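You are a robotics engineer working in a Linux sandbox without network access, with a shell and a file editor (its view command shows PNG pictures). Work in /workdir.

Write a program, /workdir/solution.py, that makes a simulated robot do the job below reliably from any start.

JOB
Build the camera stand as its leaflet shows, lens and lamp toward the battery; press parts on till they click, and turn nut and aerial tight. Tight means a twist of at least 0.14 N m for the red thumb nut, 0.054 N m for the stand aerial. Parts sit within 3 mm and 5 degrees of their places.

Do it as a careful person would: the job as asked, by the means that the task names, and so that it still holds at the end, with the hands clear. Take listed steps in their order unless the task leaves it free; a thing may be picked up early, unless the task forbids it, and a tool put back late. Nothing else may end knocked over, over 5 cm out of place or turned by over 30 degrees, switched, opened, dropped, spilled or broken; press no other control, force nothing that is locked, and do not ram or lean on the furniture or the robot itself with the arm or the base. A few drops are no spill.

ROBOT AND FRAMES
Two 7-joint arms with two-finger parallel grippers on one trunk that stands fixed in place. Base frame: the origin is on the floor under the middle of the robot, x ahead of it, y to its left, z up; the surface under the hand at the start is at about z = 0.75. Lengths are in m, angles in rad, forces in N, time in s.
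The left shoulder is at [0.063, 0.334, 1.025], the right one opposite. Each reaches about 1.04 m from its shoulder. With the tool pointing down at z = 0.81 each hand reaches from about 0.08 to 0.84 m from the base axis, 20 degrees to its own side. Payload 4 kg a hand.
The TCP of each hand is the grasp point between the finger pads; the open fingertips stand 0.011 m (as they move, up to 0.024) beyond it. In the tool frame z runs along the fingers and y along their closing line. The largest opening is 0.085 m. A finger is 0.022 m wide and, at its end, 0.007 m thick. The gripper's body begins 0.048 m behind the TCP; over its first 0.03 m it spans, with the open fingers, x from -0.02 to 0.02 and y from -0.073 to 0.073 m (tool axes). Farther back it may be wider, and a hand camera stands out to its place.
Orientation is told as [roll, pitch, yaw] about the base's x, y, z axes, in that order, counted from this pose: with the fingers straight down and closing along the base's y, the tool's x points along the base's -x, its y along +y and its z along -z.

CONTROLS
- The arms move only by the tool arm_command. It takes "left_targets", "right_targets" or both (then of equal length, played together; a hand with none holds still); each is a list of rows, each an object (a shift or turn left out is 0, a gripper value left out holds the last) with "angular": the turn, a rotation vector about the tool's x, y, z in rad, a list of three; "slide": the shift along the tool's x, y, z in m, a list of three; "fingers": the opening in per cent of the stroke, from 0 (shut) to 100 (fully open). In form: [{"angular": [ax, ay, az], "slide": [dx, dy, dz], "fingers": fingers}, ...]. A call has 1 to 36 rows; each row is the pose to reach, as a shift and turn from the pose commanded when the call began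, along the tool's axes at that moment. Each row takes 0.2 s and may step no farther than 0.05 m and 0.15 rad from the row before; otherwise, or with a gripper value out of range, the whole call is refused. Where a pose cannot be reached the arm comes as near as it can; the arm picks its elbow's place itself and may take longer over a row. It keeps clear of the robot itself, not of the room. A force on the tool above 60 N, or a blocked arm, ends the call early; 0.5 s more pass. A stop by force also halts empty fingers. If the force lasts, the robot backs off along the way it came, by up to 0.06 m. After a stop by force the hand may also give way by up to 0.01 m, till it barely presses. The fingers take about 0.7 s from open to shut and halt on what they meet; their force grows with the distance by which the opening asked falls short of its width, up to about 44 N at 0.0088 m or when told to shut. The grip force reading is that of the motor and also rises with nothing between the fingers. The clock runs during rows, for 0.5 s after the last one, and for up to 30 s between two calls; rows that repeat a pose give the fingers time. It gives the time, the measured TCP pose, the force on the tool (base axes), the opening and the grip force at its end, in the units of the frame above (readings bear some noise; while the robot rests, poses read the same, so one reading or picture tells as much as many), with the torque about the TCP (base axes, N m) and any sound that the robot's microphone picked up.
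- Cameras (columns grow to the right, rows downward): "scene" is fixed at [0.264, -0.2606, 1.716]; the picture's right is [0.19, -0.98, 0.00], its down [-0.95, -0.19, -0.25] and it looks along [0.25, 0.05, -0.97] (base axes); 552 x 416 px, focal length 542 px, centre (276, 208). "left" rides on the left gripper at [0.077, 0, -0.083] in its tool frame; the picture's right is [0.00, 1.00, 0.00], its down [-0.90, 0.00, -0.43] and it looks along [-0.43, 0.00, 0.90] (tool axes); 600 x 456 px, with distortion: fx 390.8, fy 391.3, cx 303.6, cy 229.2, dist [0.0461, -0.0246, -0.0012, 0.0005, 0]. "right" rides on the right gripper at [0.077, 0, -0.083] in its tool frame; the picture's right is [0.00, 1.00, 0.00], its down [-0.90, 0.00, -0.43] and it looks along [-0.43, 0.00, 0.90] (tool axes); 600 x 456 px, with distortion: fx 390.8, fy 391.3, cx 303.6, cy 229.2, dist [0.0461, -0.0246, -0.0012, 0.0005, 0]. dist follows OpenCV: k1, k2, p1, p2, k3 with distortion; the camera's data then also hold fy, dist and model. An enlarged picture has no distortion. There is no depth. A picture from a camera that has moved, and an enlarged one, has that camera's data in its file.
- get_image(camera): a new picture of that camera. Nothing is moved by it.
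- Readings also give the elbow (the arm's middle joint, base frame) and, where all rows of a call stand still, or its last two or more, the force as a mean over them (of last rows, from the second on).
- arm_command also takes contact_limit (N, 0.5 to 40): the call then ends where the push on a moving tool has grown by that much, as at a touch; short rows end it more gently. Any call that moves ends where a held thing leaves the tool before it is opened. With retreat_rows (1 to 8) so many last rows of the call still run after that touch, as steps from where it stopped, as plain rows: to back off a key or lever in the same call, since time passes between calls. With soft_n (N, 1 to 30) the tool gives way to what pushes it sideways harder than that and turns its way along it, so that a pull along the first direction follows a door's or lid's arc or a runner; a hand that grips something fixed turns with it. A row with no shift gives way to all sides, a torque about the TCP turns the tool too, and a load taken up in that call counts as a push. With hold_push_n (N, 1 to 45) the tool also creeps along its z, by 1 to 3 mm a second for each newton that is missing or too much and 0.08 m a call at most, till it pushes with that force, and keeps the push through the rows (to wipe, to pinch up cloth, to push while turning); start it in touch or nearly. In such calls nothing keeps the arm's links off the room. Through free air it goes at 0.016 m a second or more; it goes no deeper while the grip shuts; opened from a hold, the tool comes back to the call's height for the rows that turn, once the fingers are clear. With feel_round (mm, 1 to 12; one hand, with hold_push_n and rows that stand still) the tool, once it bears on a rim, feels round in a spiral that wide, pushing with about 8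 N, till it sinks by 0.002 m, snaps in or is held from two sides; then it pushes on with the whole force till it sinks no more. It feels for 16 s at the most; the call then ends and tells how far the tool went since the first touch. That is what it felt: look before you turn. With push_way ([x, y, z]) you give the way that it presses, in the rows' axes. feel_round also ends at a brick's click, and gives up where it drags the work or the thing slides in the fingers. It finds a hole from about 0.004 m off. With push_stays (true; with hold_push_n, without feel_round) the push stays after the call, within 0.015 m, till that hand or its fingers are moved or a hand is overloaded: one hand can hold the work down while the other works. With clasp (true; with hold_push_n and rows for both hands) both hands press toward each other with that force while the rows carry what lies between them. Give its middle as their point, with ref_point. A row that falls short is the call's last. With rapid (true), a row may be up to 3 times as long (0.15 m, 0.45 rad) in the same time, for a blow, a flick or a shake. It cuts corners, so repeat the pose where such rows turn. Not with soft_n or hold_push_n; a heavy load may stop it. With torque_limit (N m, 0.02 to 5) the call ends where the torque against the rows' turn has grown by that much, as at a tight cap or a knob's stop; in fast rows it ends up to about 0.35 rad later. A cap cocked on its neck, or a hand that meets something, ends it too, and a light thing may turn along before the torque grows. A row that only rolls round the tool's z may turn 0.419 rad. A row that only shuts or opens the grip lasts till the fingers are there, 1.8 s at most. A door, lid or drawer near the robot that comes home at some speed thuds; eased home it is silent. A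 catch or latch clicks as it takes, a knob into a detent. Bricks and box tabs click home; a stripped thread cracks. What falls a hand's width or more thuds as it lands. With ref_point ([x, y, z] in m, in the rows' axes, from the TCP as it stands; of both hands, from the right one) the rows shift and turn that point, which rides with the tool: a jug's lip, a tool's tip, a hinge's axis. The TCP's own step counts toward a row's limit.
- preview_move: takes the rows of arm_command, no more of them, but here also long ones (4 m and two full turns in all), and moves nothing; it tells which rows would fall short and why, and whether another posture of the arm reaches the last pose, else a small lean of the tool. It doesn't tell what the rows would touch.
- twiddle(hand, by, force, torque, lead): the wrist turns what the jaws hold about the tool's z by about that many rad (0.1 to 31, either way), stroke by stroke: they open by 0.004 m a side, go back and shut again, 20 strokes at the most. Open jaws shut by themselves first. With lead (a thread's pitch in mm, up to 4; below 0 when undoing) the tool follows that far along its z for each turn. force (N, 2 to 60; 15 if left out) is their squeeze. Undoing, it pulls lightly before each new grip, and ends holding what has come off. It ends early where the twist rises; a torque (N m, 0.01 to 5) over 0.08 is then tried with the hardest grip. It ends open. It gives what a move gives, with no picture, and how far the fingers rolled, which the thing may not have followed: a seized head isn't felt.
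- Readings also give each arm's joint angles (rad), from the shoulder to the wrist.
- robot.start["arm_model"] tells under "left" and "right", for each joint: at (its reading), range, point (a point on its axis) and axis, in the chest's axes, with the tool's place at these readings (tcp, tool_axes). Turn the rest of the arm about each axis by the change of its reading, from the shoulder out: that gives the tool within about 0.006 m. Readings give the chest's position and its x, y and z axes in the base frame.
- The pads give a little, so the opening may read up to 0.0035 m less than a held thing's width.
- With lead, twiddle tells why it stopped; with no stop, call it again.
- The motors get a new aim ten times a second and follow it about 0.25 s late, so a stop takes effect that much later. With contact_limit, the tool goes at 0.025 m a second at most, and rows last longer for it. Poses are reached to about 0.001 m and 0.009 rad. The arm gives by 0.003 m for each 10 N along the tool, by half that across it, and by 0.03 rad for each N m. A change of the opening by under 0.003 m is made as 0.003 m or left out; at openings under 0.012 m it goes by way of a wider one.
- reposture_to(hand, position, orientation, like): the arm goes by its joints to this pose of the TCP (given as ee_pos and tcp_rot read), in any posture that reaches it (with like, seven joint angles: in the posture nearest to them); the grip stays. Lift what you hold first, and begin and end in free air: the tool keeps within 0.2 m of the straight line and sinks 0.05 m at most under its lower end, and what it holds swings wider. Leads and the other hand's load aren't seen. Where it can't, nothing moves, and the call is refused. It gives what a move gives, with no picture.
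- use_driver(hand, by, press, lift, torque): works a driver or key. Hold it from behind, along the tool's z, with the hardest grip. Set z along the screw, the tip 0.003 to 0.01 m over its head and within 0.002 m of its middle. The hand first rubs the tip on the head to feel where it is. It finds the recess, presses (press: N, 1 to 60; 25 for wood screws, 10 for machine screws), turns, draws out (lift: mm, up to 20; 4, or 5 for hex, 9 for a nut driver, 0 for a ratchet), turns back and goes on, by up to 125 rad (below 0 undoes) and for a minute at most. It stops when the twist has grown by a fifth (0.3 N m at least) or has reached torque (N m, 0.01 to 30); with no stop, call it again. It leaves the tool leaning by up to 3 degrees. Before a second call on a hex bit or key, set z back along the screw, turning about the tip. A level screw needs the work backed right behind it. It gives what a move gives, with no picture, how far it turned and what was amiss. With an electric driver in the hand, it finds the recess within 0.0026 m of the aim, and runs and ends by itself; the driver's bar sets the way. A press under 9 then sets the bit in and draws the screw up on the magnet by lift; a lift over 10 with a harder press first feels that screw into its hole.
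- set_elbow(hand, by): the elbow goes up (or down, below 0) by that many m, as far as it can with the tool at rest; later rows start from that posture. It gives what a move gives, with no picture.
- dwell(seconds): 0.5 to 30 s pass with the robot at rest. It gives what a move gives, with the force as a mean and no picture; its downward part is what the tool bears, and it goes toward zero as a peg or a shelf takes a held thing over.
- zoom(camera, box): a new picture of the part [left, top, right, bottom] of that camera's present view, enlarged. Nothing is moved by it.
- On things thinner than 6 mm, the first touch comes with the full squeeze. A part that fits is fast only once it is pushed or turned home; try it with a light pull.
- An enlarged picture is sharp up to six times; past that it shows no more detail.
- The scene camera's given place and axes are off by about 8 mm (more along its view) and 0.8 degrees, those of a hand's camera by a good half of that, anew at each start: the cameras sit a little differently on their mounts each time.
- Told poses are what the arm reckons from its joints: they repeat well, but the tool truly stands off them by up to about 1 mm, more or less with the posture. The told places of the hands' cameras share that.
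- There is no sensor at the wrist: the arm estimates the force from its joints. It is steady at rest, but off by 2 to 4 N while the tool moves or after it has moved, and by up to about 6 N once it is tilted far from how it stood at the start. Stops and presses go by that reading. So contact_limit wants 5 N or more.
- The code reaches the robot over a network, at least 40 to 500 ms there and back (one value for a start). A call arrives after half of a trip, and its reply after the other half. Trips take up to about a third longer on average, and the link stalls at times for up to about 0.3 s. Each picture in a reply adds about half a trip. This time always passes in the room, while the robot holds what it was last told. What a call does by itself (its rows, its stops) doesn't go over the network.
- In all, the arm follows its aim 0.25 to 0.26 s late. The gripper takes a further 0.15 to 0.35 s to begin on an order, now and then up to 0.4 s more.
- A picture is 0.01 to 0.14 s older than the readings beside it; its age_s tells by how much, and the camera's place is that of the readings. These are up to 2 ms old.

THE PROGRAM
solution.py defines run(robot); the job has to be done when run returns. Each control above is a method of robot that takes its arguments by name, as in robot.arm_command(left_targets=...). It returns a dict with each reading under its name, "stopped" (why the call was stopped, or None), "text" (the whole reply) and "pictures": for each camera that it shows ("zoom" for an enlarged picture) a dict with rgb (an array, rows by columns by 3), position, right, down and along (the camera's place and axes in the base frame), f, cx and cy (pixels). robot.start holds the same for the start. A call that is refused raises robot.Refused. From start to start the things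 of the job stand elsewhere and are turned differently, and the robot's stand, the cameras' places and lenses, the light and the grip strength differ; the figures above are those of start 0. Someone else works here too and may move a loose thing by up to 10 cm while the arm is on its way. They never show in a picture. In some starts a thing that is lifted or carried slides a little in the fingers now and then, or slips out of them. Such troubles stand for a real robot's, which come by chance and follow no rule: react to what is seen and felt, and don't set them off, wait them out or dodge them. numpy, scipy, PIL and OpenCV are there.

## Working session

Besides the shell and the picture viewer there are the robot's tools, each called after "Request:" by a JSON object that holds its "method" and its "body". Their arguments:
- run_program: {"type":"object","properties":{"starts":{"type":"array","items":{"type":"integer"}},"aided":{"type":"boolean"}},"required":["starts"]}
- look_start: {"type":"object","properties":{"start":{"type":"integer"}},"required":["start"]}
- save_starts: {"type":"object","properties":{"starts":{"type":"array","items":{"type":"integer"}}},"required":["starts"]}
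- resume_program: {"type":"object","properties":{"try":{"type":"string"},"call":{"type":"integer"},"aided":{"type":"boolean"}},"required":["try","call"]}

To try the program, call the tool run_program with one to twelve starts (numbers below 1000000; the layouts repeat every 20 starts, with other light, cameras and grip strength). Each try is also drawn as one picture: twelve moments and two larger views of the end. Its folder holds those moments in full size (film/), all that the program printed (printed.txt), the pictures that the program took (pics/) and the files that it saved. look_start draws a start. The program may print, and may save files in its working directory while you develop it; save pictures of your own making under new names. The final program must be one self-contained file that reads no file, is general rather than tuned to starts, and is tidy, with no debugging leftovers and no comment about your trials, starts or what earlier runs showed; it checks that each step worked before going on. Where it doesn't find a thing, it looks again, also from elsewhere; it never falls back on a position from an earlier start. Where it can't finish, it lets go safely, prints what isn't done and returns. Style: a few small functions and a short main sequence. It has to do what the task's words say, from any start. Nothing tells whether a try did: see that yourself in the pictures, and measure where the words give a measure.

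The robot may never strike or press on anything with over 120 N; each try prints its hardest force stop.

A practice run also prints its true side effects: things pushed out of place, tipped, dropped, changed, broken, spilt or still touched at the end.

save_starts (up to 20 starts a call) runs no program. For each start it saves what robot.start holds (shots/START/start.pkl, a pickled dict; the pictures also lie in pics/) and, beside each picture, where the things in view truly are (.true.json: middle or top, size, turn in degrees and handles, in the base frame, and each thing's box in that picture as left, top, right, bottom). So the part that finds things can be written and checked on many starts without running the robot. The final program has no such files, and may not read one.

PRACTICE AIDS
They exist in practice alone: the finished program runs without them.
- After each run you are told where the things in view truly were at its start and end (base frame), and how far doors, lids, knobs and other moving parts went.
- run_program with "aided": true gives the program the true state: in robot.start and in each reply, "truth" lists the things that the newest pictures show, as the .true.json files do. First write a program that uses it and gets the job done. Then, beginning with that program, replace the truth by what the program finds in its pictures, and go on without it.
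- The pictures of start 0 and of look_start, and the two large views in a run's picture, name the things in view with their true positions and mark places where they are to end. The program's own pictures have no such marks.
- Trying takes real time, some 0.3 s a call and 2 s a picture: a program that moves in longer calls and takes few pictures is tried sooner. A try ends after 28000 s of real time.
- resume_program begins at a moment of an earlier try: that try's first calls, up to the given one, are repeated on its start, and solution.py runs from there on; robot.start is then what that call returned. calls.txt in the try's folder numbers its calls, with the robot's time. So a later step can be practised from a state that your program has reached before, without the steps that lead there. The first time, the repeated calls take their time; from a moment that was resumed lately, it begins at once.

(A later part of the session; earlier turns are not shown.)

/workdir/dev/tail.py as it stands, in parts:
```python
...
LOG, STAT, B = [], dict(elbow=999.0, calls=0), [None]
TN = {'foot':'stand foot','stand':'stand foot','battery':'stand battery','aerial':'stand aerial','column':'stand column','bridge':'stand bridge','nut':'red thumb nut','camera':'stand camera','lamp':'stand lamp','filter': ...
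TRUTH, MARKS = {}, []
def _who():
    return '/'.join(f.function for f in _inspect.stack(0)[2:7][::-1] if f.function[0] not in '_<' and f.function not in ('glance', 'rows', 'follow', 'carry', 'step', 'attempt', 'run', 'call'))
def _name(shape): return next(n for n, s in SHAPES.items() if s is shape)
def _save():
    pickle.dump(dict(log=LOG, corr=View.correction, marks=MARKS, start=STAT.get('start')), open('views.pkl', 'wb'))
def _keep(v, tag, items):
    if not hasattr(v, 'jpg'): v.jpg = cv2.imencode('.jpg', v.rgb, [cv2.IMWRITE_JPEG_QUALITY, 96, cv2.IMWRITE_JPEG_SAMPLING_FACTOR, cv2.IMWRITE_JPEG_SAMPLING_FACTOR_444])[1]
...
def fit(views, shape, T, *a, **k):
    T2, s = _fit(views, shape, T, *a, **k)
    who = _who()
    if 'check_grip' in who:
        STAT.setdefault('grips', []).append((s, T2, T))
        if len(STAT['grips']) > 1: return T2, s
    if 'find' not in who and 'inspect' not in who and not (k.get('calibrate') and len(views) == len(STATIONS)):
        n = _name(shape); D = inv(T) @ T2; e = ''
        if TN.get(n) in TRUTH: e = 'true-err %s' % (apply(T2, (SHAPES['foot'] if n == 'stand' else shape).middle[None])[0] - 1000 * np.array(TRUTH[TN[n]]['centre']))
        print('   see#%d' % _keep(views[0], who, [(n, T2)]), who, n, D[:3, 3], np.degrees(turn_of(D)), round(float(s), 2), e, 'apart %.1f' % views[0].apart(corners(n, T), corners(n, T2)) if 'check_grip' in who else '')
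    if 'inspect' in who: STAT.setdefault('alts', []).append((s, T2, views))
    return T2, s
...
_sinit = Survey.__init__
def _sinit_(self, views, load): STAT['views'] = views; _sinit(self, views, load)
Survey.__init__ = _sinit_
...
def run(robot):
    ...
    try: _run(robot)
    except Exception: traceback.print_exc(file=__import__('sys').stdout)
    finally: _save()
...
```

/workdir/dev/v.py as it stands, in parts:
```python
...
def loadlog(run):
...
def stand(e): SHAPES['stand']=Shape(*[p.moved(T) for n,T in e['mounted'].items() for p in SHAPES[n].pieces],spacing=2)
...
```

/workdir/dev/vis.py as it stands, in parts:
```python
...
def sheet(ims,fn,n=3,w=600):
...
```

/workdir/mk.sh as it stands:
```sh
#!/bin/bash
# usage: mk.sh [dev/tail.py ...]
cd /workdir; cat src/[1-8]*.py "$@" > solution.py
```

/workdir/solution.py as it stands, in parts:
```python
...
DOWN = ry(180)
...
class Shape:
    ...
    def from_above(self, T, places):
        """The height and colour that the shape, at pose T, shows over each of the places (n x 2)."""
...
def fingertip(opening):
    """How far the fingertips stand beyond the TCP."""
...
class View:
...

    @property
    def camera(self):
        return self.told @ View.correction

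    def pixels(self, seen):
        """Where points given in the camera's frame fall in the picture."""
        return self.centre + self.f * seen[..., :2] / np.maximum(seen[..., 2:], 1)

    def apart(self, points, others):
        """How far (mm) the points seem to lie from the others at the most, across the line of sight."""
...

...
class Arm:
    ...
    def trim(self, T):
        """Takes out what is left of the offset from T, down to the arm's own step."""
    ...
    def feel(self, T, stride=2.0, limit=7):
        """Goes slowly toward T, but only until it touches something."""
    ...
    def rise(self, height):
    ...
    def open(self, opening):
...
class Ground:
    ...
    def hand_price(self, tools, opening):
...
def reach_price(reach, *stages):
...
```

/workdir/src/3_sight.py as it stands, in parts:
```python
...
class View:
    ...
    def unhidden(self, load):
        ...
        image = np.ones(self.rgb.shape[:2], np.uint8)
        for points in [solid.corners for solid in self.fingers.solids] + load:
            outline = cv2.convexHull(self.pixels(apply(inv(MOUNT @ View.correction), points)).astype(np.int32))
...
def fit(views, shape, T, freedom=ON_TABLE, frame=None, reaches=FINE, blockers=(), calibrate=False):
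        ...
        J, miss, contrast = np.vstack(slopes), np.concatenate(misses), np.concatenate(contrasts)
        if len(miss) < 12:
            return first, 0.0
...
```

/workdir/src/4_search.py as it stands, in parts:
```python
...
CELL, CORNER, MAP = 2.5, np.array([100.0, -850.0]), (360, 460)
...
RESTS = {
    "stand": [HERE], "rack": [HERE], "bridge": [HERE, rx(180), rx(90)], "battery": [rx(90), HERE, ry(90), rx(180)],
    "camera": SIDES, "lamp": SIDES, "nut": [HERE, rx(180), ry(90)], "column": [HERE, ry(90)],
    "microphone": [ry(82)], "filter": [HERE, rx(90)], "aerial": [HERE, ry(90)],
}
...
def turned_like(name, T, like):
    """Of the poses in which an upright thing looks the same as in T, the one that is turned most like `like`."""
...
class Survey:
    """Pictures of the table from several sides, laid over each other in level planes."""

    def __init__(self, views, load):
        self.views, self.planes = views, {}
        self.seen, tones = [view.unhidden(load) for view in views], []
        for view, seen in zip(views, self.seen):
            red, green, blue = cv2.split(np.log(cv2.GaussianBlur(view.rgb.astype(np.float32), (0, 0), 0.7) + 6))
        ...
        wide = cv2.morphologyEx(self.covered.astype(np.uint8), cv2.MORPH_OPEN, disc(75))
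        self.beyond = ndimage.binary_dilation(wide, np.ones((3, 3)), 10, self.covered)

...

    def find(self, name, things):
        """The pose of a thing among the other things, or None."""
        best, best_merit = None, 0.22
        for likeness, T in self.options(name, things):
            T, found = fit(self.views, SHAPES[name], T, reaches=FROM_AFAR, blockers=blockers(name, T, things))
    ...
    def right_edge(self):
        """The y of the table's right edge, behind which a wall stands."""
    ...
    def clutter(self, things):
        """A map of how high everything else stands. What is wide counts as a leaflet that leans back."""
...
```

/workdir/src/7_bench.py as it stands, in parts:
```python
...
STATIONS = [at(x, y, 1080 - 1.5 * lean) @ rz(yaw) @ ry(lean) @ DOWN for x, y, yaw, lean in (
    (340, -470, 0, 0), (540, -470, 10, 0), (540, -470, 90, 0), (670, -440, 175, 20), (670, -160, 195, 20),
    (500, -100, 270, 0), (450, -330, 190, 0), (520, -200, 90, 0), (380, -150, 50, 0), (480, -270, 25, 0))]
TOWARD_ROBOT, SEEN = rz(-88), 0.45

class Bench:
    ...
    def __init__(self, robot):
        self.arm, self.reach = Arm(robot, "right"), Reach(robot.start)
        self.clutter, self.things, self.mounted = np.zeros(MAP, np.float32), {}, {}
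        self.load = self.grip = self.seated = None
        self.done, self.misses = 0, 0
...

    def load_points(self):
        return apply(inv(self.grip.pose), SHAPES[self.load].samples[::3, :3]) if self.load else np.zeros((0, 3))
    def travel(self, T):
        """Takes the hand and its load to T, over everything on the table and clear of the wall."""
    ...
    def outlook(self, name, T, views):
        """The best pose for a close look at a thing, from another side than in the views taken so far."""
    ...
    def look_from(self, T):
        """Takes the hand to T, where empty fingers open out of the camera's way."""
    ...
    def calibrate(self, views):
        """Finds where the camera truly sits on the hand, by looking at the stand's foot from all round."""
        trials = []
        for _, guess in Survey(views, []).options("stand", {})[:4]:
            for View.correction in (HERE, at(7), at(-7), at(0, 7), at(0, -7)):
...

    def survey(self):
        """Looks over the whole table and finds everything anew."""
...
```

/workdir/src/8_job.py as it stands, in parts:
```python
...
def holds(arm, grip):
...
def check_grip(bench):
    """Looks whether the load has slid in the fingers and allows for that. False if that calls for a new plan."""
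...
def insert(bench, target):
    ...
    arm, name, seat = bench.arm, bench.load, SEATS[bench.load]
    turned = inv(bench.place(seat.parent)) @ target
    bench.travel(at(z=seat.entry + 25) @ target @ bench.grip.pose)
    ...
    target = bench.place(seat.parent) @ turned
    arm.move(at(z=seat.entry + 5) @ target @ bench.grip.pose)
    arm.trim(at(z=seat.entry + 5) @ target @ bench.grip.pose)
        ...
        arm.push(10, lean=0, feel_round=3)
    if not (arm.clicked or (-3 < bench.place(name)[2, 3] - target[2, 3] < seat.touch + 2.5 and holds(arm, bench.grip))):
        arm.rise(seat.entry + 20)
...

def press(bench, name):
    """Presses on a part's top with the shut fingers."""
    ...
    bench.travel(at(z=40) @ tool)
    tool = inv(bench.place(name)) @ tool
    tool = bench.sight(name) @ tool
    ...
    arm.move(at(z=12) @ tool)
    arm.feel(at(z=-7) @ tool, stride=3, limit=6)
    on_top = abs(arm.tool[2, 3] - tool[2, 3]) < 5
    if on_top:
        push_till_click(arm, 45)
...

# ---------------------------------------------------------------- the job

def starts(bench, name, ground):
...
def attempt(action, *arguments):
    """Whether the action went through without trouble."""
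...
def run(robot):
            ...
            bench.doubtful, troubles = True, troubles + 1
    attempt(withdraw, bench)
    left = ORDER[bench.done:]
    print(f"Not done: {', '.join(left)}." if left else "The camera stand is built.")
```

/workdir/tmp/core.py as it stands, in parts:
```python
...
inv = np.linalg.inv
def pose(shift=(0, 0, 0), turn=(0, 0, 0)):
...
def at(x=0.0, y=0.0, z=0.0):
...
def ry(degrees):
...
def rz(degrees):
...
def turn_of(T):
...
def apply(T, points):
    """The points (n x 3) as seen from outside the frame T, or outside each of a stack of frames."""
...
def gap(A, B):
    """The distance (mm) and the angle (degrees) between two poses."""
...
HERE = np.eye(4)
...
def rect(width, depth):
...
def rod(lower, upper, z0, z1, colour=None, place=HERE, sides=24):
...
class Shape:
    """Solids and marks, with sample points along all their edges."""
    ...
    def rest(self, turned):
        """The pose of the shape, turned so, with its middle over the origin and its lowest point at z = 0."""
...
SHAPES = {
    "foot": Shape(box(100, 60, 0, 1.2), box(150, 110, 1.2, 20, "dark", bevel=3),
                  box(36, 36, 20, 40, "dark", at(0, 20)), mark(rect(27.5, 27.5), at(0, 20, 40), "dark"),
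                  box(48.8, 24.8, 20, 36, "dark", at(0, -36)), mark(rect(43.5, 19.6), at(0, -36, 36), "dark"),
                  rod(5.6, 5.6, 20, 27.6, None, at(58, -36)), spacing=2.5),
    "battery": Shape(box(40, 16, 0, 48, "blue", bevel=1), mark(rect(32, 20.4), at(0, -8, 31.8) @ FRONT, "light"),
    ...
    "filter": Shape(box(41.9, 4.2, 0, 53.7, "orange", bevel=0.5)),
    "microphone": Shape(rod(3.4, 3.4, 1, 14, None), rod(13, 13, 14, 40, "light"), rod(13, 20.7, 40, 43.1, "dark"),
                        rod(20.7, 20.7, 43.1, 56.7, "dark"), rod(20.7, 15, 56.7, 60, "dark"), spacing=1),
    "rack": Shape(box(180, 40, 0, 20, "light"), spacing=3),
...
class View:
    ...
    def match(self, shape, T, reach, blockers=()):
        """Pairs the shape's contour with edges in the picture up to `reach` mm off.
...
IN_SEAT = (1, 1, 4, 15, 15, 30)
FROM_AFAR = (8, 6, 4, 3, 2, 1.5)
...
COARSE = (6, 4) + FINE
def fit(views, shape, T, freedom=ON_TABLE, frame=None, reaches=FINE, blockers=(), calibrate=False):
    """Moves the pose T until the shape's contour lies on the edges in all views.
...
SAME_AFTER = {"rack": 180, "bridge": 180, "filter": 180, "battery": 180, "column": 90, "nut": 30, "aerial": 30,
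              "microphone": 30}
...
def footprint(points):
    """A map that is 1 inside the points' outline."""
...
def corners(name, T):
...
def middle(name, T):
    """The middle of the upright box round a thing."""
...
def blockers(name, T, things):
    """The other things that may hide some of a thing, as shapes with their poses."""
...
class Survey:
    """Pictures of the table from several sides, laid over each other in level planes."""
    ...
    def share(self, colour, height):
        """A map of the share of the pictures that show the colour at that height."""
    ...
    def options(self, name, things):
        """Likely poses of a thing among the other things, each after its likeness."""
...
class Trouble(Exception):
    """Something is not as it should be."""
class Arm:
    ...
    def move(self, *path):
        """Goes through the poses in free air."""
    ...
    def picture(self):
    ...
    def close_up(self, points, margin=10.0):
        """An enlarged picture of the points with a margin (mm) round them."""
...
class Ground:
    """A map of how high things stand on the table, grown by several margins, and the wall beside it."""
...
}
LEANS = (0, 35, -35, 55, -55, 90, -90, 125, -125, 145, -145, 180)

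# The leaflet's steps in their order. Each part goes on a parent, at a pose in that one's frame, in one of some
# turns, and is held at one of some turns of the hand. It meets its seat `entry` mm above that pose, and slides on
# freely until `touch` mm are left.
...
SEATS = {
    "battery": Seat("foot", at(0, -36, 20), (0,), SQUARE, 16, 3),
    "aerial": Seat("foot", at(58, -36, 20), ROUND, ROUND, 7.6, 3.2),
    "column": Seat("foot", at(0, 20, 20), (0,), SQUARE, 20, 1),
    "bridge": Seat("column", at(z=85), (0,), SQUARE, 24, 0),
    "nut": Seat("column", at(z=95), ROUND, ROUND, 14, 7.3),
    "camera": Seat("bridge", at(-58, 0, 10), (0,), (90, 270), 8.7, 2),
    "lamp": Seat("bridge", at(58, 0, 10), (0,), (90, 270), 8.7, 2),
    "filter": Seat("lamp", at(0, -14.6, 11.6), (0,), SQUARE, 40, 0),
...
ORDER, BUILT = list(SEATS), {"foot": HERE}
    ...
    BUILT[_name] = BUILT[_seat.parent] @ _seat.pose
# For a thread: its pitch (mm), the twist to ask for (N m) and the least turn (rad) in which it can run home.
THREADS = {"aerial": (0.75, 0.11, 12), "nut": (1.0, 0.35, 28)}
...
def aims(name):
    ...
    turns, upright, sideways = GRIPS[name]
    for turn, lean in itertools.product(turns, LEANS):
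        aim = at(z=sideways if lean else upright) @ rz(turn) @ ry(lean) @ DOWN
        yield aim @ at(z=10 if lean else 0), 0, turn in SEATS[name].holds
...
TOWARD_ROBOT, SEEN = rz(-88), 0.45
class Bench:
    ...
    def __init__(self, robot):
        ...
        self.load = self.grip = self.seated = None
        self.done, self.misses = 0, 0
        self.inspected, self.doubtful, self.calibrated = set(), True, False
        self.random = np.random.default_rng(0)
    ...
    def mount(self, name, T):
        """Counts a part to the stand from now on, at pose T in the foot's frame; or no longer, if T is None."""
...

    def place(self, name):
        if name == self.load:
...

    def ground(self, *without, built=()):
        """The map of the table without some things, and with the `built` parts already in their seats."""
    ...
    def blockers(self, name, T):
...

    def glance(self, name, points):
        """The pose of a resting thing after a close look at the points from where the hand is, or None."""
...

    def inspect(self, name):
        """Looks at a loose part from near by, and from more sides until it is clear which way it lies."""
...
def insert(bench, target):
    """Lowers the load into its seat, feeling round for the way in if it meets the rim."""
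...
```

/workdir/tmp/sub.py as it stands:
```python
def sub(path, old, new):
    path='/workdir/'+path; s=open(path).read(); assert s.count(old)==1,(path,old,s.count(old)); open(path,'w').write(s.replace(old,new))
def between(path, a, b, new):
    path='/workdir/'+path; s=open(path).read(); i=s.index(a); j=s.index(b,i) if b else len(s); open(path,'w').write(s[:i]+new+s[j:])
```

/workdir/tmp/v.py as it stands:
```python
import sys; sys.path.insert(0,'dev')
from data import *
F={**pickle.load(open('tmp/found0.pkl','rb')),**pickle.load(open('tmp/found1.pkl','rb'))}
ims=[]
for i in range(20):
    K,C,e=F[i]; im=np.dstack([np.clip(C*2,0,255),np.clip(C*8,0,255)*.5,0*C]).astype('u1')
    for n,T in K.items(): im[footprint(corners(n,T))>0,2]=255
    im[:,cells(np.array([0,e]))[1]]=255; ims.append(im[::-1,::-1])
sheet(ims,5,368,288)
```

```bash
cd /workdir && cp -r src src_old3 && cat > tmp/ed.py <<'E'
from sub import *
sub('src/2_shapes.py','''rod(13, 20.7, 40, 43.1, "dark"),
                        rod(20.7, 20.7, 43.1, 56.7, "dark"), rod(20.7, 15, 56.7, 60, "dark"), spacing=1),''','''rod(14, 20.8, 40, 43.2, "dark"),
                        rod(20.8, 20.8, 43.2, 56.4, "dark"), rod(20.8, 16, 56.4, 59.6, "dark"), spacing=1),''')
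sub('src/6_plan.py','''LEANS = (0, 35, -35, 55, -55, 90, -90, 125, -125, 145, -145, 180)
''','''LEANS = (0, 35, -35, 55, -55, 90, -90, 125, -125, 145, -145, 180)
# At these leans the hand camera would see nothing of a held part but its top.
END_ON = {"microphone": (35, 55)}
''')
sub('src/6_plan.py','''    for turn, lean in itertools.product(turns, LEANS):
''','''    for turn, lean in itertools.product(turns, [lean for lean in LEANS if lean not in END_ON.get(name, ())]):
''')
sub('src/6_plan.py','at(58, 0, 10), (0,), (90, 270), 8.7, 2)','at(58, 0, 10), (0,), (90, 270), 15, 2)')
sub('src/6_plan.py','''# For a thread: its pitch''','''# The nut may leave the bridge some play. It then tips over the column's edge while the camera is alone on it.
TIPPED = at(-12, 20, 105) @ ry(-5.3) @ at(12, -20, -105)
# For a thread: its pitch''')

between('src/7_bench.py','    def place(self, name):','    def ground(','''    def frame(self, name):
        """The frame in which a mounted part's pose is kept."""
        lopsided = name in ("bridge", "camera") and "camera" in self.mounted and "lamp" not in self.mounted
        return self.things["stand"] @ (self.tip if lopsided else HERE)

    def place(self, name):
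        if name == self.load:
            return self.arm.tool @ inv(self.grip.pose)
        return self.frame(name) @ self.mounted[name] if name in self.mounted else self.things[name]

    def seat(self, name):
        return self.things["stand"] @ self.mounted[SEATS[name].parent] @ SEATS[name].pose

''')
sub('src/7_bench.py','''        self.done, self.misses = 0, 0
''','''        self.done, self.misses, self.tip = 0, 0, TIPPED
''')
between('src/7_bench.py','    def glance(','    def inspect(','''    def match(self, view, name):
        """The pose that a picture shows of a resting thing, and the share of its contour found there."""
        T = self.place(name)
        seen, found = fit([view], SHAPES[name], T, reaches=COARSE, blockers=self.blockers(name, T))
        return seen, found * (gap(seen, T)[0] < 6)

    def glance(self, name, points=None):
        """Looks for a resting thing, or at some points near it, from where the hand is. Notes its pose if it shows."""
        view = self.arm.close_up(corners(name, self.place(name)) if points is None else points)
        if name == "camera" and name in self.mounted and "lamp" not in self.mounted:
            self.tip = max([(self.match(view, name)[1], self.tip) for self.tip in (TIPPED, HERE)], key=lambda m: m[0])[1]
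        T, found = self.match(view, name)
        if found > SEEN and name == "foot":
            self.things["stand"] = T
        elif found > SEEN and name in self.mounted:
            T, slender = inv(self.frame(name)) @ T, SAME_AFTER.get(name, 360) <= 90
            self.mount(name, pose(T[:3, 3], turn_of(self.mounted[name])) if slender else T)
        elif found > SEEN:
            self.things[name] = T
        return found > SEEN

    def sight(self, name):
        """Makes sure that a thing is where it was, and gives its exact pose."""
        if name in self.mounted and name != "foot":
            self.glance("foot")
        if not self.glance(name):
            raise Trouble(f"the {name} is not where it was")
        return self.place(name)

''')
E
cd tmp && python3 ed.py; cd ..; cat > tmp/t3.py <<'E'
import sys; sys.path.insert(0,'/workdir/dev')
from v import *
import core
np.set_printoptions(precision=1,suppress=True,linewidth=200)
for r in ('037_start0','037_start1'):
    L=loadlog(r)
    for i,e in enumerate(L):
        if e['items'] and e['items'][0][0]=='stand' and e['tag']!='survey' and 'bridge' in e['mounted'] and i<135:
            v=view(e); S=e['things']['stand']; m=e['mounted']; tip=TIPPED if 'camera' in m and 'lamp' not in m else HERE
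            others={n:S@(tip if n in('bridge','camera') else HERE)@BUILT[n] for n in m if n!='foot'}
            T,f=fit([v],SHAPES['foot'],S,reaches=COARSE,blockers=blockers('foot',S,others))
            n=len(v.match(SHAPES['foot'],T,1,blockers('foot',S,others))[0])
            print(r[-1],i,e['tag'][-18:],'%.2f'%f,n,(inv(S)@T)[:3,3],np.degrees(turn_of(inv(S)@T))[2].round(1),apply(T,SHAPES['foot'].middle[None])[0]-1000*np.array(e['truth']['stand foot']['centre']))
        if e['items'] and e['items'][0][0] in('camera','bridge') and 'remeasure' in e['tag'] and 'camera' in e['mounted'] and 'lamp' not in e['mounted']:
            v=view(e); S=e['things']['stand']; m=e['mounted']; n=e['items'][0][0]
            for tip in (TIPPED,HERE):
                others={k:S@(tip if k in('bridge','camera') else HERE)@BUILT[k] for k in m}; G=others[n]
                if e['load']: others[e['load']]=[x for x in L[i-2]['items']][0][1]
                T,f=fit([v],SHAPES[n],G,reaches=COARSE,blockers=blockers(n,G,others))
                print('     ',i,n,tip is TIPPED,'%.2f'%f,(inv(G)@T)[:3,3],np.degrees(turn_of(inv(G)@T))[2].round(1))
E
python3 tmp/t3.py
```

```text
0 47 fasten/sight/sight 0.89 358 [-0.3  0.4 -0. ] -0.0 [-0.5  0.7  0. ]
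0 52 insert/sight 0.84 269 [ 0.3 -0.3  0. ] -0.1 [-0.9  0.5  0. ]
0 54 fasten/sight/sight 0.66 359 [-0.1  0.2  0. ] -0.0 [-0.7  0.6  0. ]
0 63 insert/sight 0.70 307 [ 0.2 -0.3 -0. ] 0.2 [-1.   0.4  0. ]
0 65 /press/sight/sight 0.88 297 [-0.2 -0.4 -0. ] -0.0 [-1.   0.6 -0. ]
      66 camera True 0.90 [ 0.5  0.6 -0. ] 0.0
      66 camera False 0.57 [-4.9  2.4 -0. ] -2.0
0 74 insert/sight 0.72 296 [-0.  -0.2 -0. ] 0.1 [-1.1  0.6 -0. ]
      75 bridge True 0.87 [ 0.6  0.3 -0.1] -0.1
      75 bridge False 0.83 [ 0.4 -0.2  0. ] -2.0
0 76 /press/sight/sight 0.71 277 [ 0. -0. -0.] -0.0 [-1.1  0.6 -0. ]
0 81 insert/sight 0.81 305 [ 0.4  0.5 -0. ] -0.4 [-0.6  0.7 -0. ]
0 83 fasten/sight/sight 0.74 352 [ 0.3 -0.3 -0. ] -0.2 [-0.9  0.5 -0. ]
0 90 insert/sight 0.85 187 [ 0.4 -0.   0. ] -0.8 [-1.1  0.5 -0. ]
0 92 /press/sight/sight 0.84 326 [0.2 0.4 0. ] -0.5 [-0.6  0.4 -0. ]
1 47 fasten/sight/sight 0.74 384 [ 0.3 -0.3 -0. ] 0.3 [-0.3 -0.3  0. ]
1 52 insert/sight 0.75 285 [-0.5 -0.3  0. ] 0.4 [-0.2 -0.8 -0. ]
1 54 fasten/sight/sight 0.74 415 [ 0.1 -0.3  0. ] 0.2 [-0.1 -0.5  0. ]
1 61 insert/sight 0.88 407 [-0.  -0.5  0. ] 0.3 [ 0.3 -0.4  0. ]
1 63 /press/sight/sight 0.87 408 [-0.4  0.2 -0. ] 0.1 [ 0.  -0.8  0. ]
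      64 camera True 0.85 [ 0.6  0.7 -0.1] -0.4
      64 camera False 0.61 [-4.2 -1.7 -0. ] 3.4
1 70 insert/sight 0.85 416 [ 0.2 -0.1  0. ] 0.1 [ 0.1 -0.6  0. ]
      71 bridge True 0.69 [ 0.8  0.7 -0.1] 0.4
      71 bridge False 0.47 [ 0.6 -2.8  0. ] 2.6
1 72 /press/sight/sight 0.80 411 [0.2 0.3 0. ] 0.0 [-0.2 -0.4  0. ]
1 77 insert/sight 0.76 402 [ 0.1 -0.1  0. ] 0.0 [-0.1 -0.6  0. ]
1 79 fasten/sight/sight 0.75 422 [-0.1  0.3 -0. ] 0.2 [-0.4 -0.9  0. ]
1 84 insert/sight 0.00 0 [ 0.  0. -0.] -0.0 [-0.2 -1.   0. ]
1 97 insert/sight 0.00 2 [ 0. -0.  0.] -0.0 [-0.3 -0.5 -0. ]
1 119 insert/sight 0.00 0 [0. 0. 0.] 0.0 [-0.3 -0.8  0. ]
1 131 insert/sight 0.00 0 [0. 0. 0.] 0.0 [-0.2 -0.6  0. ]
```

```bash
cd /workdir && cat > tmp/t4.py <<'E'
import sys,time; sys.path.insert(0,'/workdir/dev')
from v import *
np.set_printoptions(precision=1,suppress=True,linewidth=200)
for r in ('037_start0','037_start1'):
    L=loadlog(r); ids=[i for i,e in enumerate(L) if e['tag']=='survey']; groups=[ids[k:k+10] for k in range(0,len(ids),10)]
    first=L[groups[0][0]]['things']
    for g in groups[:6]:
        vs=[view(L[i]) for i in g]; e=L[g[0]]; stand(e); S=e['things']['stand']; m=e['mounted']
        lay={**{n:T for n,T in e['things'].items() if n!='stand'},**{n:S@BUILT[n] for n in m}}
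        out=[]
        for n,T in lay.items():
            out.append('%s %.2f'%(n[:4],fit(vs,SHAPES[n],T,reaches=FROM_AFAR,blockers=blockers(n,T,lay))[1]))
        print(r[-1],g[0],'here',' '.join(out))
        print('      gone',' '.join('%s %.2f'%(n[:4],fit(vs,SHAPES[n],T,reaches=FROM_AFAR,blockers=blockers(n,T,lay))[1]) for n,T in first.items() if n in m or n==e['load']))
        if len(m)>5:
            t=time.time(); sv=Survey(vs,[]); op=sv.options('stand',{})
            print('      search',[(round(float(l),2),np.array(gap(T,S)).round(),round(float(fit(vs,SHAPES['stand'],T,reaches=FROM_AFAR)[1]),2)) for l,T in op[:3]],round(time.time()-t))
            SHAPES['stand']=Shape(*[piece.moved(BUILT[n]) for n in m for piece in SHAPES[n].pieces],spacing=2); op=sv.options('stand',{})
            print('      nominal',[(round(float(l),2),np.array(gap(T,S)).round(),round(float(fit(vs,SHAPES['stand'],T,reaches=FROM_AFAR)[1]),2)) for l,T in op[:3]])
E
python3 tmp/t4.py
```

```text
0 2 here rack 0.90 brid 0.87 batt 0.90 came 0.50 lamp 0.73 nut 0.75 colu 0.61 micr 0.63 filt 0.73 aeri 0.68 foot 0.69
      gone 
0 14 here rack 0.89 brid 0.88 batt 0.91 came 0.50 lamp 0.69 nut 0.78 colu 0.66 micr 0.64 filt 0.69 aeri 0.68 foot 0.70
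      gone 
1 2 here rack 0.84 brid 0.81 batt 0.81 came 0.61 lamp 0.67 nut 0.81 colu 0.74 micr 0.55 filt 0.67 aeri 0.69 foot 0.73
      gone 
1 22 here rack 0.89 brid 0.82 came 0.62 lamp 0.66 nut 0.82 colu 0.78 micr 0.58 filt 0.69 aeri 0.75 foot 0.70 batt 0.75
      gone batt 0.05
1 85 here rack 0.89 foot 0.67 batt 0.84 aeri 0.70 colu 0.73 brid 0.83 nut 0.72 came 0.76 lamp 0.76 filt 0.87
      gone brid 0.05 batt 0.04 came 0.04 lamp 0.03 nut 0.05 colu 0.05 micr 0.03 filt 0.25 aeri 0.19
      search [(0.34, array([1., 0.]), 0.61), (0.3, array([  3., 180.]), 0.32), (0.26, array([ 51., 177.]), 0.21)] 5
      nominal [(0.36, array([3., 0.]), 0.7), (0.25, array([  4., 177.]), 0.24), (0.23, array([26., 87.]), 0.21)]
1 98 here rack 0.92 foot 0.68 batt 0.85 aeri 0.62 colu 0.78 brid 0.85 nut 0.80 came 0.76 lamp 0.79 filt 0.90
      gone brid 0.03 batt 0.06 came 0.04 lamp 0.03 nut 0.04 colu 0.06 micr 0.02 filt 0.22 aeri 0.17
      search [(0.23, array([ 63., 180.]), 0.23), (0.2, array([ 63., 107.]), 0.19), (0.19, array([45.,  3.]), 0.15)] 5
      nominal [(0.2, array([56., 93.]), 0.17), (0.18, array([ 69., 150.]), 0.17), (0.17, array([ 51., 173.]), 0.2)]
1 108 here rack 0.94 foot 0.69 batt 0.86 aeri 0.65 colu 0.73 brid 0.82 nut 0.77 came 0.68 lamp 0.82 filt 0.91
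      gone brid 0.05 batt 0.05 came 0.04 lamp 0.03 nut 0.04 colu 0.05 micr 0.03 filt 0.22 aeri 0.11
      search [(0.33, array([3., 0.]), 0.63), (0.3, array([  1., 180.]), 0.32), (0.27, array([ 61., 177.]), 0.21)] 5
      nominal [(0.34, array([3., 0.]), 0.71), (0.25, array([  2., 180.]), 0.32), (0.23, array([43., 83.]), 0.17)]
1 120 here rack 0.85 foot 0.70 batt 0.88 aeri 0.67 colu 0.72 brid 0.84 nut 0.75 came 0.72 lamp 0.75 filt 0.92
      gone brid 0.04 batt 0.05 came 0.03 lamp 0.02 nut 0.04 colu 0.04 micr 0.02 filt 0.25 aeri 0.16
      search [(0.35, array([3., 0.]), 0.62), (0.3, array([  3., 180.]), 0.32), (0.26, array([ 51., 177.]), 0.21)] 5
      nominal [(0.35, array([3., 0.]), 0.7), (0.26, array([  3., 180.]), 0.32), (0.22, array([33., 80.]), 0.19)]
```

```bash
cd /workdir && cat > tmp/t5.py <<'E'
import sys,time; sys.path.insert(0,'/workdir/dev')
from v import *
L=loadlog('037_start1'); ims=[]
for g in (2,85,98):
    vs=[view(L[i]) for i in range(g,g+10)]; e=L[g]; stand(e); sv=Survey(vs,[])
    im=np.dstack([sv.beyond*255,sv.covered*160,sv.share('wood',0)*255]).astype('u1'); 
    for n,T in e['things'].items():
        cv2.drawContours(im,cv2.findContours(footprint(corners(n,T)),0,1)[0],-1,(255,255,255))
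    ims.append(im[::-1,::-1].copy())
sheet(ims,3,460,360)
E
python3 tmp/t5.py
```

```text
(no output)
```

View /workdir/tmp/a.png

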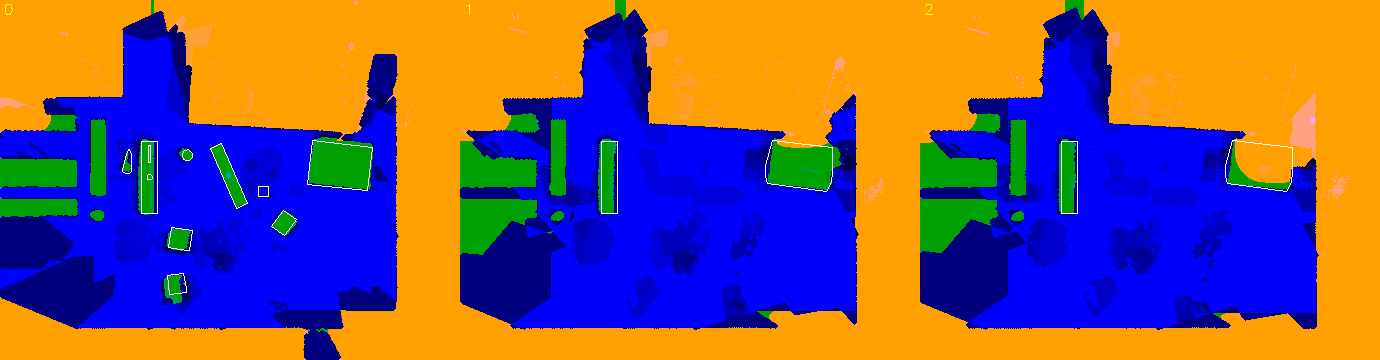

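```bash
cd /workdir && cat dev/data.py; cat > tmp/t6.py <<'E'
import sys,time; sys.path.insert(0,'/workdir/dev')
from v import *
np.set_printoptions(precision=1,suppress=True,linewidth=200)
for r in ('037_start0','037_start1'):
    L=loadlog(r); ids=[i for i,e in enumerate(L) if e['tag']=='survey']; groups=[ids[k:k+10] for k in range(0,len(ids),10)]
    for g in groups[:9]:
        vs=[view(L[i]) for i in g]; e=L[g[0]]; S=e['things']['stand']; m=e['mounted']
        lay={**{n:T for n,T in e['things'].items() if n!='stand'},**{n:S@BUILT[n] for n in m}}; out=[]
        for n in ORDER:
            if n not in m and SEATS[n].parent in m:
                T,f=fit(vs,SHAPES[n],S@BUILT[n],IN_SEAT,reaches=FROM_AFAR,blockers=blockers(n,S@BUILT[n],lay)); out.append('%s %.2f %s'%(n[:4],f,(inv(S@BUILT[n])@T)[:3,3]))
        print(r[-1],g[0],*out)
E
python3 tmp/t6.py
```

```text
import sys,glob,pickle; sys.path.insert(0,'/workdir/dev')
from show import *
RUNS=['/workdir/runs/025_start0']+glob.glob('/workdir/runs/02[678]_start*')
RUNS=sorted(RUNS,key=lambda r:int(r.split('start')[1])%20)
NAMES={'foot':'stand foot','battery':'stand battery','aerial':'stand aerial','column':'stand column','bridge':'stand bridge','nut':'red thumb nut','camera':'stand camera','lamp':'stand lamp','filter':'lamp filter','microphone':'plug-in microphone'}
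def load(i):
    d=pickle.load(open(RUNS[i]+'/survey.pkl','rb')); return d
def truepose(n,t):
    c=1000*np.array(t['centre']); T=at(*c)@rz(t['yaw'])
    if n in('battery','camera','lamp') and t['tilt']>45: T=T@rx(90)
    if n=='microphone': T=T@rz(130.4)@ry(82)
    return T@at(*-SHAPES[n].middle*[1,1,1]) if n!='foot' else T@at(z=-20)
0 2 batt 0.35 [-1.4 -0.3 -5.3] aeri 0.18 [ 2.6 -3.4  3.6] colu 0.23 [-0.1  0.3 -5.4]
0 14 batt 0.44 [ -1.5  -0.5 -11.7] aeri 0.17 [ 2.3 -2.9  3.7] colu 0.20 [-1.6 -1.3 -1.9]
1 2 batt 0.38 [ 0.8  1.8 -0.9] aeri 0.27 [-2.8 -1.8  3.4] colu 0.31 [1.4 0.4 2.8]
1 22 aeri 0.26 [-2.5 -2.5  2.2] colu 0.30 [1.5 0.4 0.1]
1 85 micr 0.29 [ 1.2 -1.1  7.2]
1 98 micr 0.23 [2.7 0.6 5.9]
1 108 micr 0.16 [ 0.5 -0.9  3.5]
1 120 micr 0.18 [ 1.4 -2.3  4. ]
1 133 micr 0.86 [-0.2 -0.7  1. ]
1 143 micr 0.84 [-0.1 -1.   0.6]
1 153 micr 0.86 [-0.1 -0.7  0.8]
```

```bash
cd /workdir && cat > tmp/ed.py <<'E'
from sub import *
sub('src/3_sight.py','len(miss) < 12','len(miss) < 30')
sub('src/4_search.py','''    """Pictures of the table from several sides, laid over each other in level planes."""

    def __init__(self, views, load):''','''    """Pictures of the table from several sides, laid over each other in level planes.

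    `covered` is where no table top shows, `beyond` the wide part of that: the leaflet and what lies off the table.
    """

    def __init__(self, views, load=(), beyond=True):''')
sub('src/4_search.py','np.ones((3, 3)), 10, self.covered)','np.ones((3, 3)), 10, self.covered) & beyond')
sub('src/3_sight.py','for solid in self.fingers.solids] + load:','for solid in self.fingers.solids] + [*load]:')
sub('src/4_search.py','''    def find(self, name, things):
        """The pose of a thing among the other things, or None."""
        best, best_merit = None, 0.22
        for likeness, T in self.options(name, things):''','''    def find(self, name, things, last=None):
        """The pose of a thing among the other things, or None. Its `last` pose is tried with the rest."""
        best, best_merit = None, 0.22
        for likeness, T in self.options(name, things) + ([] if last is None else [(0.35, last)]):''')
between('src/7_bench.py','    def ground(','    def load_points','''    def layout(self):
        """The poses of everything on the table, the stand's parts one by one."""
        names = [*self.things, *(self.mounted if self.things else ())]
        return {name: self.place(name) for name in names if name != "stand"}

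    def ground(self, *without, built=()):
        """The map of the table without some things, and with the `built` parts already in their seats."""
        things = {name: T for name, T in self.layout().items() if name not in without}
        things.update({name: self.things["stand"] @ BUILT[name] for name in built})
        return Ground(self.clutter, self.reach.wall, things)

    def blockers(self, name, T):
        return blockers(name, T, {**self.layout(), **({self.load: self.place(self.load)} if self.load else {})})

''')
sub('src/7_bench.py','''        self.clutter, self.things, self.mounted = np.zeros(MAP, np.float32), {}, {}
''','''        self.clutter, self.beyond, self.things, self.mounted = np.zeros(MAP, np.float32), True, {}, {}
''')
sub('src/7_bench.py','Survey(views, []).options','Survey(views).options')
between('src/7_bench.py','    def survey(self):',None,'''    def check_seat(self, name, views):
        """Counts a part to the stand if the views show it in its seat, and otherwise not."""
        home = self.mounted.get(name, self.mounted[SEATS[name].parent] @ SEATS[name].pose)
        self.mount(name, home)
        T = self.place(name)
        seen, found = fit(views, SHAPES[name], T, IN_SEAT, reaches=FROM_AFAR, blockers=self.blockers(name, T))
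        self.mount(name, at(z=seen[2, 3] - T[2, 3]) @ home if found > SEATED else None)

    def survey(self):
        """Looks over the whole table and finds everything anew."""
        views = []
        for station in STATIONS:
            self.look_from(at(*self.random.uniform(-12, 12, 2)) @ station)
            views.append(self.arm.picture())
        if not self.calibrated:
            rough = Survey(views)
            self.reach.wall, self.clutter = rough.right_edge(), rough.clutter({})
            self.calibrate(views)
        survey, last = Survey(views, [self.load_points()] if self.load else [], self.beyond), self.things
        stand = survey.find("stand", {}, last.get("stand"))
        if stand is None:
            raise Trouble("the stand is not to be seen")
        self.things = {"stand": stand}
        for name in ORDER[self.done:]:
            if name != self.load and SEATS[name].parent in self.mounted:
                self.check_seat(name, views)
        for name in RESTS:
            T = None if name in ("stand", *self.mounted, self.load) else survey.find(name, self.things, last.get(name))
            if T is not None:
                self.things[name] = turned_like(name, T, last.get(name, TOWARD_ROBOT))
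        self.clutter, self.beyond, self.reach.wall = survey.clutter(self.things), survey.beyond, survey.right_edge()
        self.inspected, self.doubtful = set(), False

''')
sub('src/7_bench.py','TOWARD_ROBOT, SEEN = rz(-88), 0.45','''TOWARD_ROBOT = rz(-88)
# The share of its contour that has to show for a thing to count as seen, and as sitting in a seat that may be empty.
SEEN, SEATED = 0.45, 0.58''')
between('src/8_job.py','    turned = inv(bench.place(seat.parent))','    arm.move(at(z=seat.entry + 5)','''    turned = inv(bench.seat(name)) @ target
    bench.travel(at(z=seat.entry + 25) @ target @ bench.grip.pose)
    mouth = apply(target, np.c_[rect(40, 40), [0, seat.entry] * 2])
    if not any([bench.glance("foot"), seat.parent != "foot" and bench.glance(seat.parent, mouth)]):
        raise Trouble(f"the {seat.parent} is not where it was")
    if not check_grip(bench):
        return
    target = bench.seat(name) @ turned
''')
sub('src/8_job.py','''    if not (arm.clicked or (-3 < bench.place(name)[2, 3] - target[2, 3] < seat.touch + 2.5 and holds(arm, bench.grip))):''','''    if not (arm.clicked or (bench.place(name)[2, 3] - target[2, 3] < seat.touch + 2.5 and holds(arm, bench.grip))):''')
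E
cd tmp && python3 ed.py; cd ..; grep -n '"stand"\|remeasure' src/8_job.py
```

```text
150:    centred = at(*bench.things["stand"][:2] @ bench.mounted[name][:, 3] - arm.tool[:2, 3]) @ upright(arm.tool)
```

```bash
cd /workdir && cat > tmp/ed.py <<'E'
from sub import *
between('src/7_bench.py','    def match(','        if found > SEEN and name == "foot"','''    def match(self, view, name, T):
        """The pose near T in which a picture shows a resting thing, and the share of its contour found there."""
        seen, found = fit([view], SHAPES[name], T, reaches=COARSE, blockers=self.blockers(name, T))
        return seen, found * (gap(seen, T)[0] < 6)

    def glance(self, name, points=None):
        """Looks for a resting thing, or at some points near it, from where the hand is. Notes its pose if it shows."""
        view = self.arm.close_up(corners(name, self.place(name)) if points is None else points)
        if name == "camera" and self.lopsided:
            stand, home = self.things["stand"], self.mounted[name]
            self.tip = max((TIPPED, HERE), key=lambda tip: self.match(view, name, stand @ tip @ home)[1])
        T, found = self.match(view, name, self.place(name))
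''')
between('src/7_bench.py','    def frame(','    def place(','''    @property
    def lopsided(self):
        return "camera" in self.mounted and "lamp" not in self.mounted

    def frame(self, name):
        """The frame in which a mounted part's pose is kept."""
        return self.things["stand"] @ (self.tip if self.lopsided and name in ("bridge", "camera") else HERE)

''')
between('src/8_job.py','def press(','    tool = inv(bench.place(name)) @ tool','''def from_above(bench, place, turns, opening):
    """Takes the hand over a place, in the easiest of the turns; gives the pose that has the fingertips there."""
    tools = np.array([place @ at(z=fingertip(opening)) @ rz(turn) @ DOWN for turn in turns])
    tool = tools[(bench.ground().hand_price(at(z=3) @ tools, opening) + reach_price(bench.reach, tools)).argmin()]
    bench.travel(at(z=40) @ tool)
    return tool


def press(bench, name):
    """Presses on a part's top with the shut fingers."""
    arm = bench.arm
    tool = from_above(bench, bench.place(name) @ at(z=SHAPES[name].corners[:, 2].max()), SEATS[name].holds, 0)
''')
sub('src/8_job.py','''    arm.feel(at(z=-7) @ tool, stride=3, limit=6)
    on_top = abs(arm.tool[2, 3] - tool[2, 3]) < 5
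''','''    arm.feel(at(z=-11) @ tool, stride=3, limit=6)
    on_top = -8 < arm.tool[2, 3] - tool[2, 3] < 5
''')
sub('src/8_job.py','''# ---------------------------------------------------------------- the job
''','''def straighten(bench):
    """If the bridge stands askew within its play, pinches the microphone at its true place to line the head up."""
    arm = bench.arm
    for _ in range(2):
        bench.look_from(bench.outlook("bridge", bench.place("bridge"), []))
        ends = [(inv(bench.things["stand"]) @ T)[1, 3] for T in (bench.sight("camera"), bench.sight("lamp"))]
        if np.ptp(ends) < 3:
            return
        arm.open(45)
        tool = from_above(bench, bench.things["stand"] @ BUILT["microphone"] @ at(z=46), (0, 180), 45)
        arm.move(tool)
        arm.trim(tool)
        arm.open(0)
        arm.open(45)
        arm.rise(60)


# ---------------------------------------------------------------- the job
''')
sub('src/8_job.py','''    attempt(withdraw, bench)
    left = ORDER[bench.done:]
''','''    left = ORDER[bench.done:]
    if not left:
        attempt(straighten, bench)
    attempt(withdraw, bench)
''')
sub('dev/tail.py',"('glance', 'rows',","('glance', 'match', 'rows',")
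sub('dev/tail.py',"def _sinit_(self, views, load): STAT['views'] = views; _sinit(self, views, load)","def _sinit_(self, views, *a): STAT['views'] = views; _sinit(self, views, *a)")
sub('dev/tail.py',"TRUTH, MARKS = {}, []\n","""TRUTH, MARKS = {}, []
import builtins, io
_LOGF = io.StringIO()
def print(*a, **k):
    builtins.print(*a, **k, file=_LOGF)
    if a and str(a[0]).startswith(('Trouble', 'The ', 'Not', 'END', 'PROBE')): builtins.print(str(' '.join(map(str, a)))[:130])
""")
sub('dev/tail.py',"    except Exception: traceback.print_exc(file=__import__('sys').stdout)","    except Exception: traceback.print_exc(file=__import__('sys').stdout); traceback.print_exc(file=_LOGF)")
sub('dev/tail.py',"    print()\n","""    print()
    if 'stand foot' in TRUTH:
        F = TRUTH['stand foot']; S = at(*1000 * np.array(F['centre'])) @ rz(F['yaw']) @ at(z=-20)
        for n in ORDER:
            t = TRUTH.get(TN[n])
            if t: print('TRUE', n, apply(inv(S @ BUILT[n]), 1000 * np.array([t['centre']]))[0] - SHAPES[n].middle, (t['yaw'] - F['yaw'] + 180) % 360 - 180, t['tilt'])
    open('log.txt', 'w').write(_LOGF.getvalue())
""")
sub('dev/tail.py',"k.get('calibrate') and len(views) == len(STATIONS))","k.get('calibrate') and len(views) == len(STATIONS)) and 'lambda' not in _inspect.stack(0)[2].function")
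E
cd tmp && python3 ed.py; cd ..; ./mk.sh dev/tail.py; python3 -m pyflakes solution.py 2>/dev/null | head; cat tmp/plan.py; time python3 tmp/plan.py "range(20)" | cut -c1-220 | grep -i "micro\|fail\|none" | head -50
```

```text
import sys; sys.path.insert(0,'dev')
from data import *
import time
np.set_printoptions(precision=1,suppress=True,linewidth=200)
F={**pickle.load(open('tmp/found0.pkl','rb')),**pickle.load(open('tmp/found1.pkl','rb'))}
CAL=pickle.load(open('tmp/cal.pkl','rb'))
sl=lambda t: round(np.degrees(np.arctan2(t[2,0],-t[2,2])))
for i in eval(sys.argv[1]):
    K,C,edge=F[i]; P={n:turned_like(n,T,TOWARD_ROBOT) for n,T in CAL[i][1].items()}; r=Reach(load(i)['start']); r.wall=edge; line=f'{i:2d}'; t0=time.time(); P0=dict(P)
    for n,s in SEATS.items():
        line+=f' |{n[:3]}'
        for k in range(5):
            g=Ground(C,edge,{o:T for o,T in P.items() if o!=n}); seat=P[s.parent]@s.pose
            st=takings(g,r,n,P[n]); m=move_on(g,r,n,P[n],st,[seat@rz(t) for t in s.turns])
            if not m:
                line+=f' FAIL{len(st)}'; st=takings(Ground(C,edge,{o:T for o,T in P0.items() if o!=n}),r,n,P[n]); line+=f' early {min([p for _,p in st],default=99):.0f}'; break
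            line+=f' {m.price:.0f}'+('' if m.final and sl(m.target@m.grip.pose)==0 else f'({sl(P[n]@m.grip.pose)},{sl(m.target@m.grip.pose)})')+(f'*{m.grip.price:.0f}w{m.grip.width:.0f}' if m.grip.price else '')
            P[n]=m.target
            if m.final: break
        P[n]=seat
    print(line,f'  {time.time()-t0:.0f}s',flush=True)
 5 |bat 13(0,0) 6(-35,55) 0 |aer FAIL81 early 0 |col 0 |bri 0 |nut 1 |cam 7(-35,55) 0 |lam 13(0,0) 7(-35,55) 0 |fil 1 |mic 25(27,27) 15(47,-35)   31s
11 |bat 19(0,0)*6w48 7(-35,55) 0 |aer 1 |col 0 |bri 1 |nut 1 |cam 13(0,0) 6(-35,55) 0 |lam 6(55,-35) 0 |fil 1 |mic FAIL0 early 6   22s
real	8m17.266s
user	8m5.429s
sys	0m7.583s
```

Request:
{"method": "run_program", "body": {"starts": [1,3], "aided": true}}

```text
start 1: the program ran to its end; ended at 1161 s after 374 calls; force stops 0; side effects: none; picture: runs/040_start1/film.png
truly, at the start (base frame, m): stand foot middle [0.585, -0.55, 0.77], turned 84.0 degrees; stand bridge middle [0.559, -0.273, 0.759], turned -156.0 degrees; lamp filter middle [0.615, -0.075, 0.781], turned 0.0 degrees; stand battery middle [0.442, -0.411, 0.758], turned 55.0 degrees; stand aerial middle [0.555, -0.075, 0.791], turned -90.0 degrees; stand column middle [0.52, -0.36, 0.805], turned -88.0 degrees; red thumb nut middle [0.611, -0.169, 0.757], turned -53.0 degrees; stand camera middle [0.29, -0.143, 0.768], turned 98.0 degrees; stand lamp middle [0.401, -0.152, 0.766], turned -8.0 degrees; plug-in microphone middle [0.597, -0.021, 0.758], turned -56.0 degrees; cell spacer middle [0.605, 0.35, 0.755], turned 0.0 degrees; battery cell middle [0.69, 0.28, 0.786], turned -90.0 degrees; battery cell middle [0.69, 0.248, 0.786], turned -90.0 degrees; pack base middle [0.565, 0.2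, 0.8], turned -90.0 degrees; pack cover middle [0.48, 0.2, 0.754], turned -90.0 degrees; battery cell middle [0.69, 0.216, 0.786], turned -90.0 degrees
truly, at the end (base frame, m): stand foot middle [0.585, -0.55, 0.77], turned 83.0 degrees; stand bridge middle [0.565, -0.548, 0.865], turned 82.0 degrees; lamp filter middle [0.587, -0.492, 0.904], turned 82.0 degrees; stand battery middle [0.621, -0.554, 0.795], turned 84.0 degrees; stand aerial middle [0.628, -0.497, 0.808], turned 149.0 degrees; stand column middle [0.565, -0.548, 0.825], turned 84.0 degrees; red thumb nut middle [0.565, -0.548, 0.872], turned 111.0 degrees; stand camera middle [0.561, -0.606, 0.889], turned 81.0 degrees; stand lamp middle [0.577, -0.491, 0.891], turned 82.0 degrees; plug-in microphone middle [0.558, -0.605, 0.929], turned 72.0 degrees; cell spacer middle [0.605, 0.35, 0.755], turned 0.0 degrees; pack cover middle [0.48, 0.2, 0.754], turned -90.0 degrees; camera stand leaflet middle [0.772, -0.388, 0.883], turned -93.0 degrees; pack base middle [0.565, 0.2, 0.8], turned -90.0 degrees
The camera stand is built.
END t 1161.2 elbow 187 calls 287 pics 88 real 1112

start 3: the program ran to its end; ended at 2433 s after 725 calls; force stops 0; side effects: none; picture: runs/040_start3/film.png
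truly, at the start (base frame, m): stand foot middle [0.483, -0.228, 0.77], turned -88.0 degrees; stand bridge middle [0.644, -0.442, 0.759], turned -178.0 degrees; lamp filter middle [0.615, -0.025, 0.781], turned 0.0 degrees; stand battery middle [0.676, -0.294, 0.758], turned 97.0 degrees; stand aerial middle [0.555, -0.025, 0.791], turned -90.0 degrees; stand column middle [0.585, -0.33, 0.805], turned -60.0 degrees; red thumb nut middle [0.667, -0.227, 0.757], turned -116.0 degrees; stand camera middle [0.345, -0.231, 0.768], turned -73.0 degrees; stand lamp middle [0.597, -0.197, 0.766], turned 76.0 degrees; plug-in microphone middle [0.511, -0.058, 0.758], turned -141.0 degrees; thumb nut middle [0.46, 0.1, 0.757], turned -90.0 degrees; contact board middle [0.605, 0.1, 0.754], turned 0.0 degrees; pack cover middle [0.48, 0.25, 0.754], turned -90.0 degrees; pack base middle [0.565, 0.25, 0.8], turned -90.0 degrees; battery cell middle [0.69, 0.169, 0.786], turned -90.0 degrees; battery cell middle [0.69, 0.202, 0.786], turned -90.0 degrees
truly, at the end (base frame, m): stand foot middle [0.483, -0.229, 0.77], turned -88.0 degrees; stand bridge middle [0.503, -0.228, 0.865], turned -88.0 degrees; lamp filter middle [0.491, -0.287, 0.904], turned -88.0 degrees; stand battery middle [0.447, -0.23, 0.794], turned -88.0 degrees; stand aerial middle [0.45, -0.288, 0.808], turned -23.0 degrees; stand column middle [0.503, -0.228, 0.825], turned -88.0 degrees; red thumb nut middle [0.503, -0.228, 0.872], turned 25.0 degrees; stand camera middle [0.498, -0.17, 0.889], turned -88.0 degrees; stand lamp middle [0.501, -0.286, 0.891], turned -88.0 degrees; plug-in microphone middle [0.502, -0.17, 0.929], turned -57.0 degrees; pack cover middle [0.48, 0.25, 0.754], turned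 -90.0 degrees; cell spacer middle [0.605, 0.4, 0.755], turned 0.0 degrees; pack base middle [0.565, 0.25, 0.8], turned -90.0 degrees; battery cell middle [0.69, 0.33, 0.786], turned -90.0 degrees
Trouble: the aerial is not where it should be.
Trouble: the arm was stopped (stopped in row 4 (right hand): the held thing left the tool; the commanded pose is now the measured 
The camera does not click on this shoe, so the bridge has to be turned round.
Trouble: the arm fell short of its aim.
Trouble: the arm fell short of its aim.
Trouble: the arm fell short of its aim.
Trouble: the nut was not in the fingers as it should be.
Trouble: the arm was stopped (stopped in row 12 (right hand): the held thing left the tool; the commanded pose is now the measured
The camera stand is built.
END t 2432.7 elbow 119 calls 528 pics 216 real 2393
```

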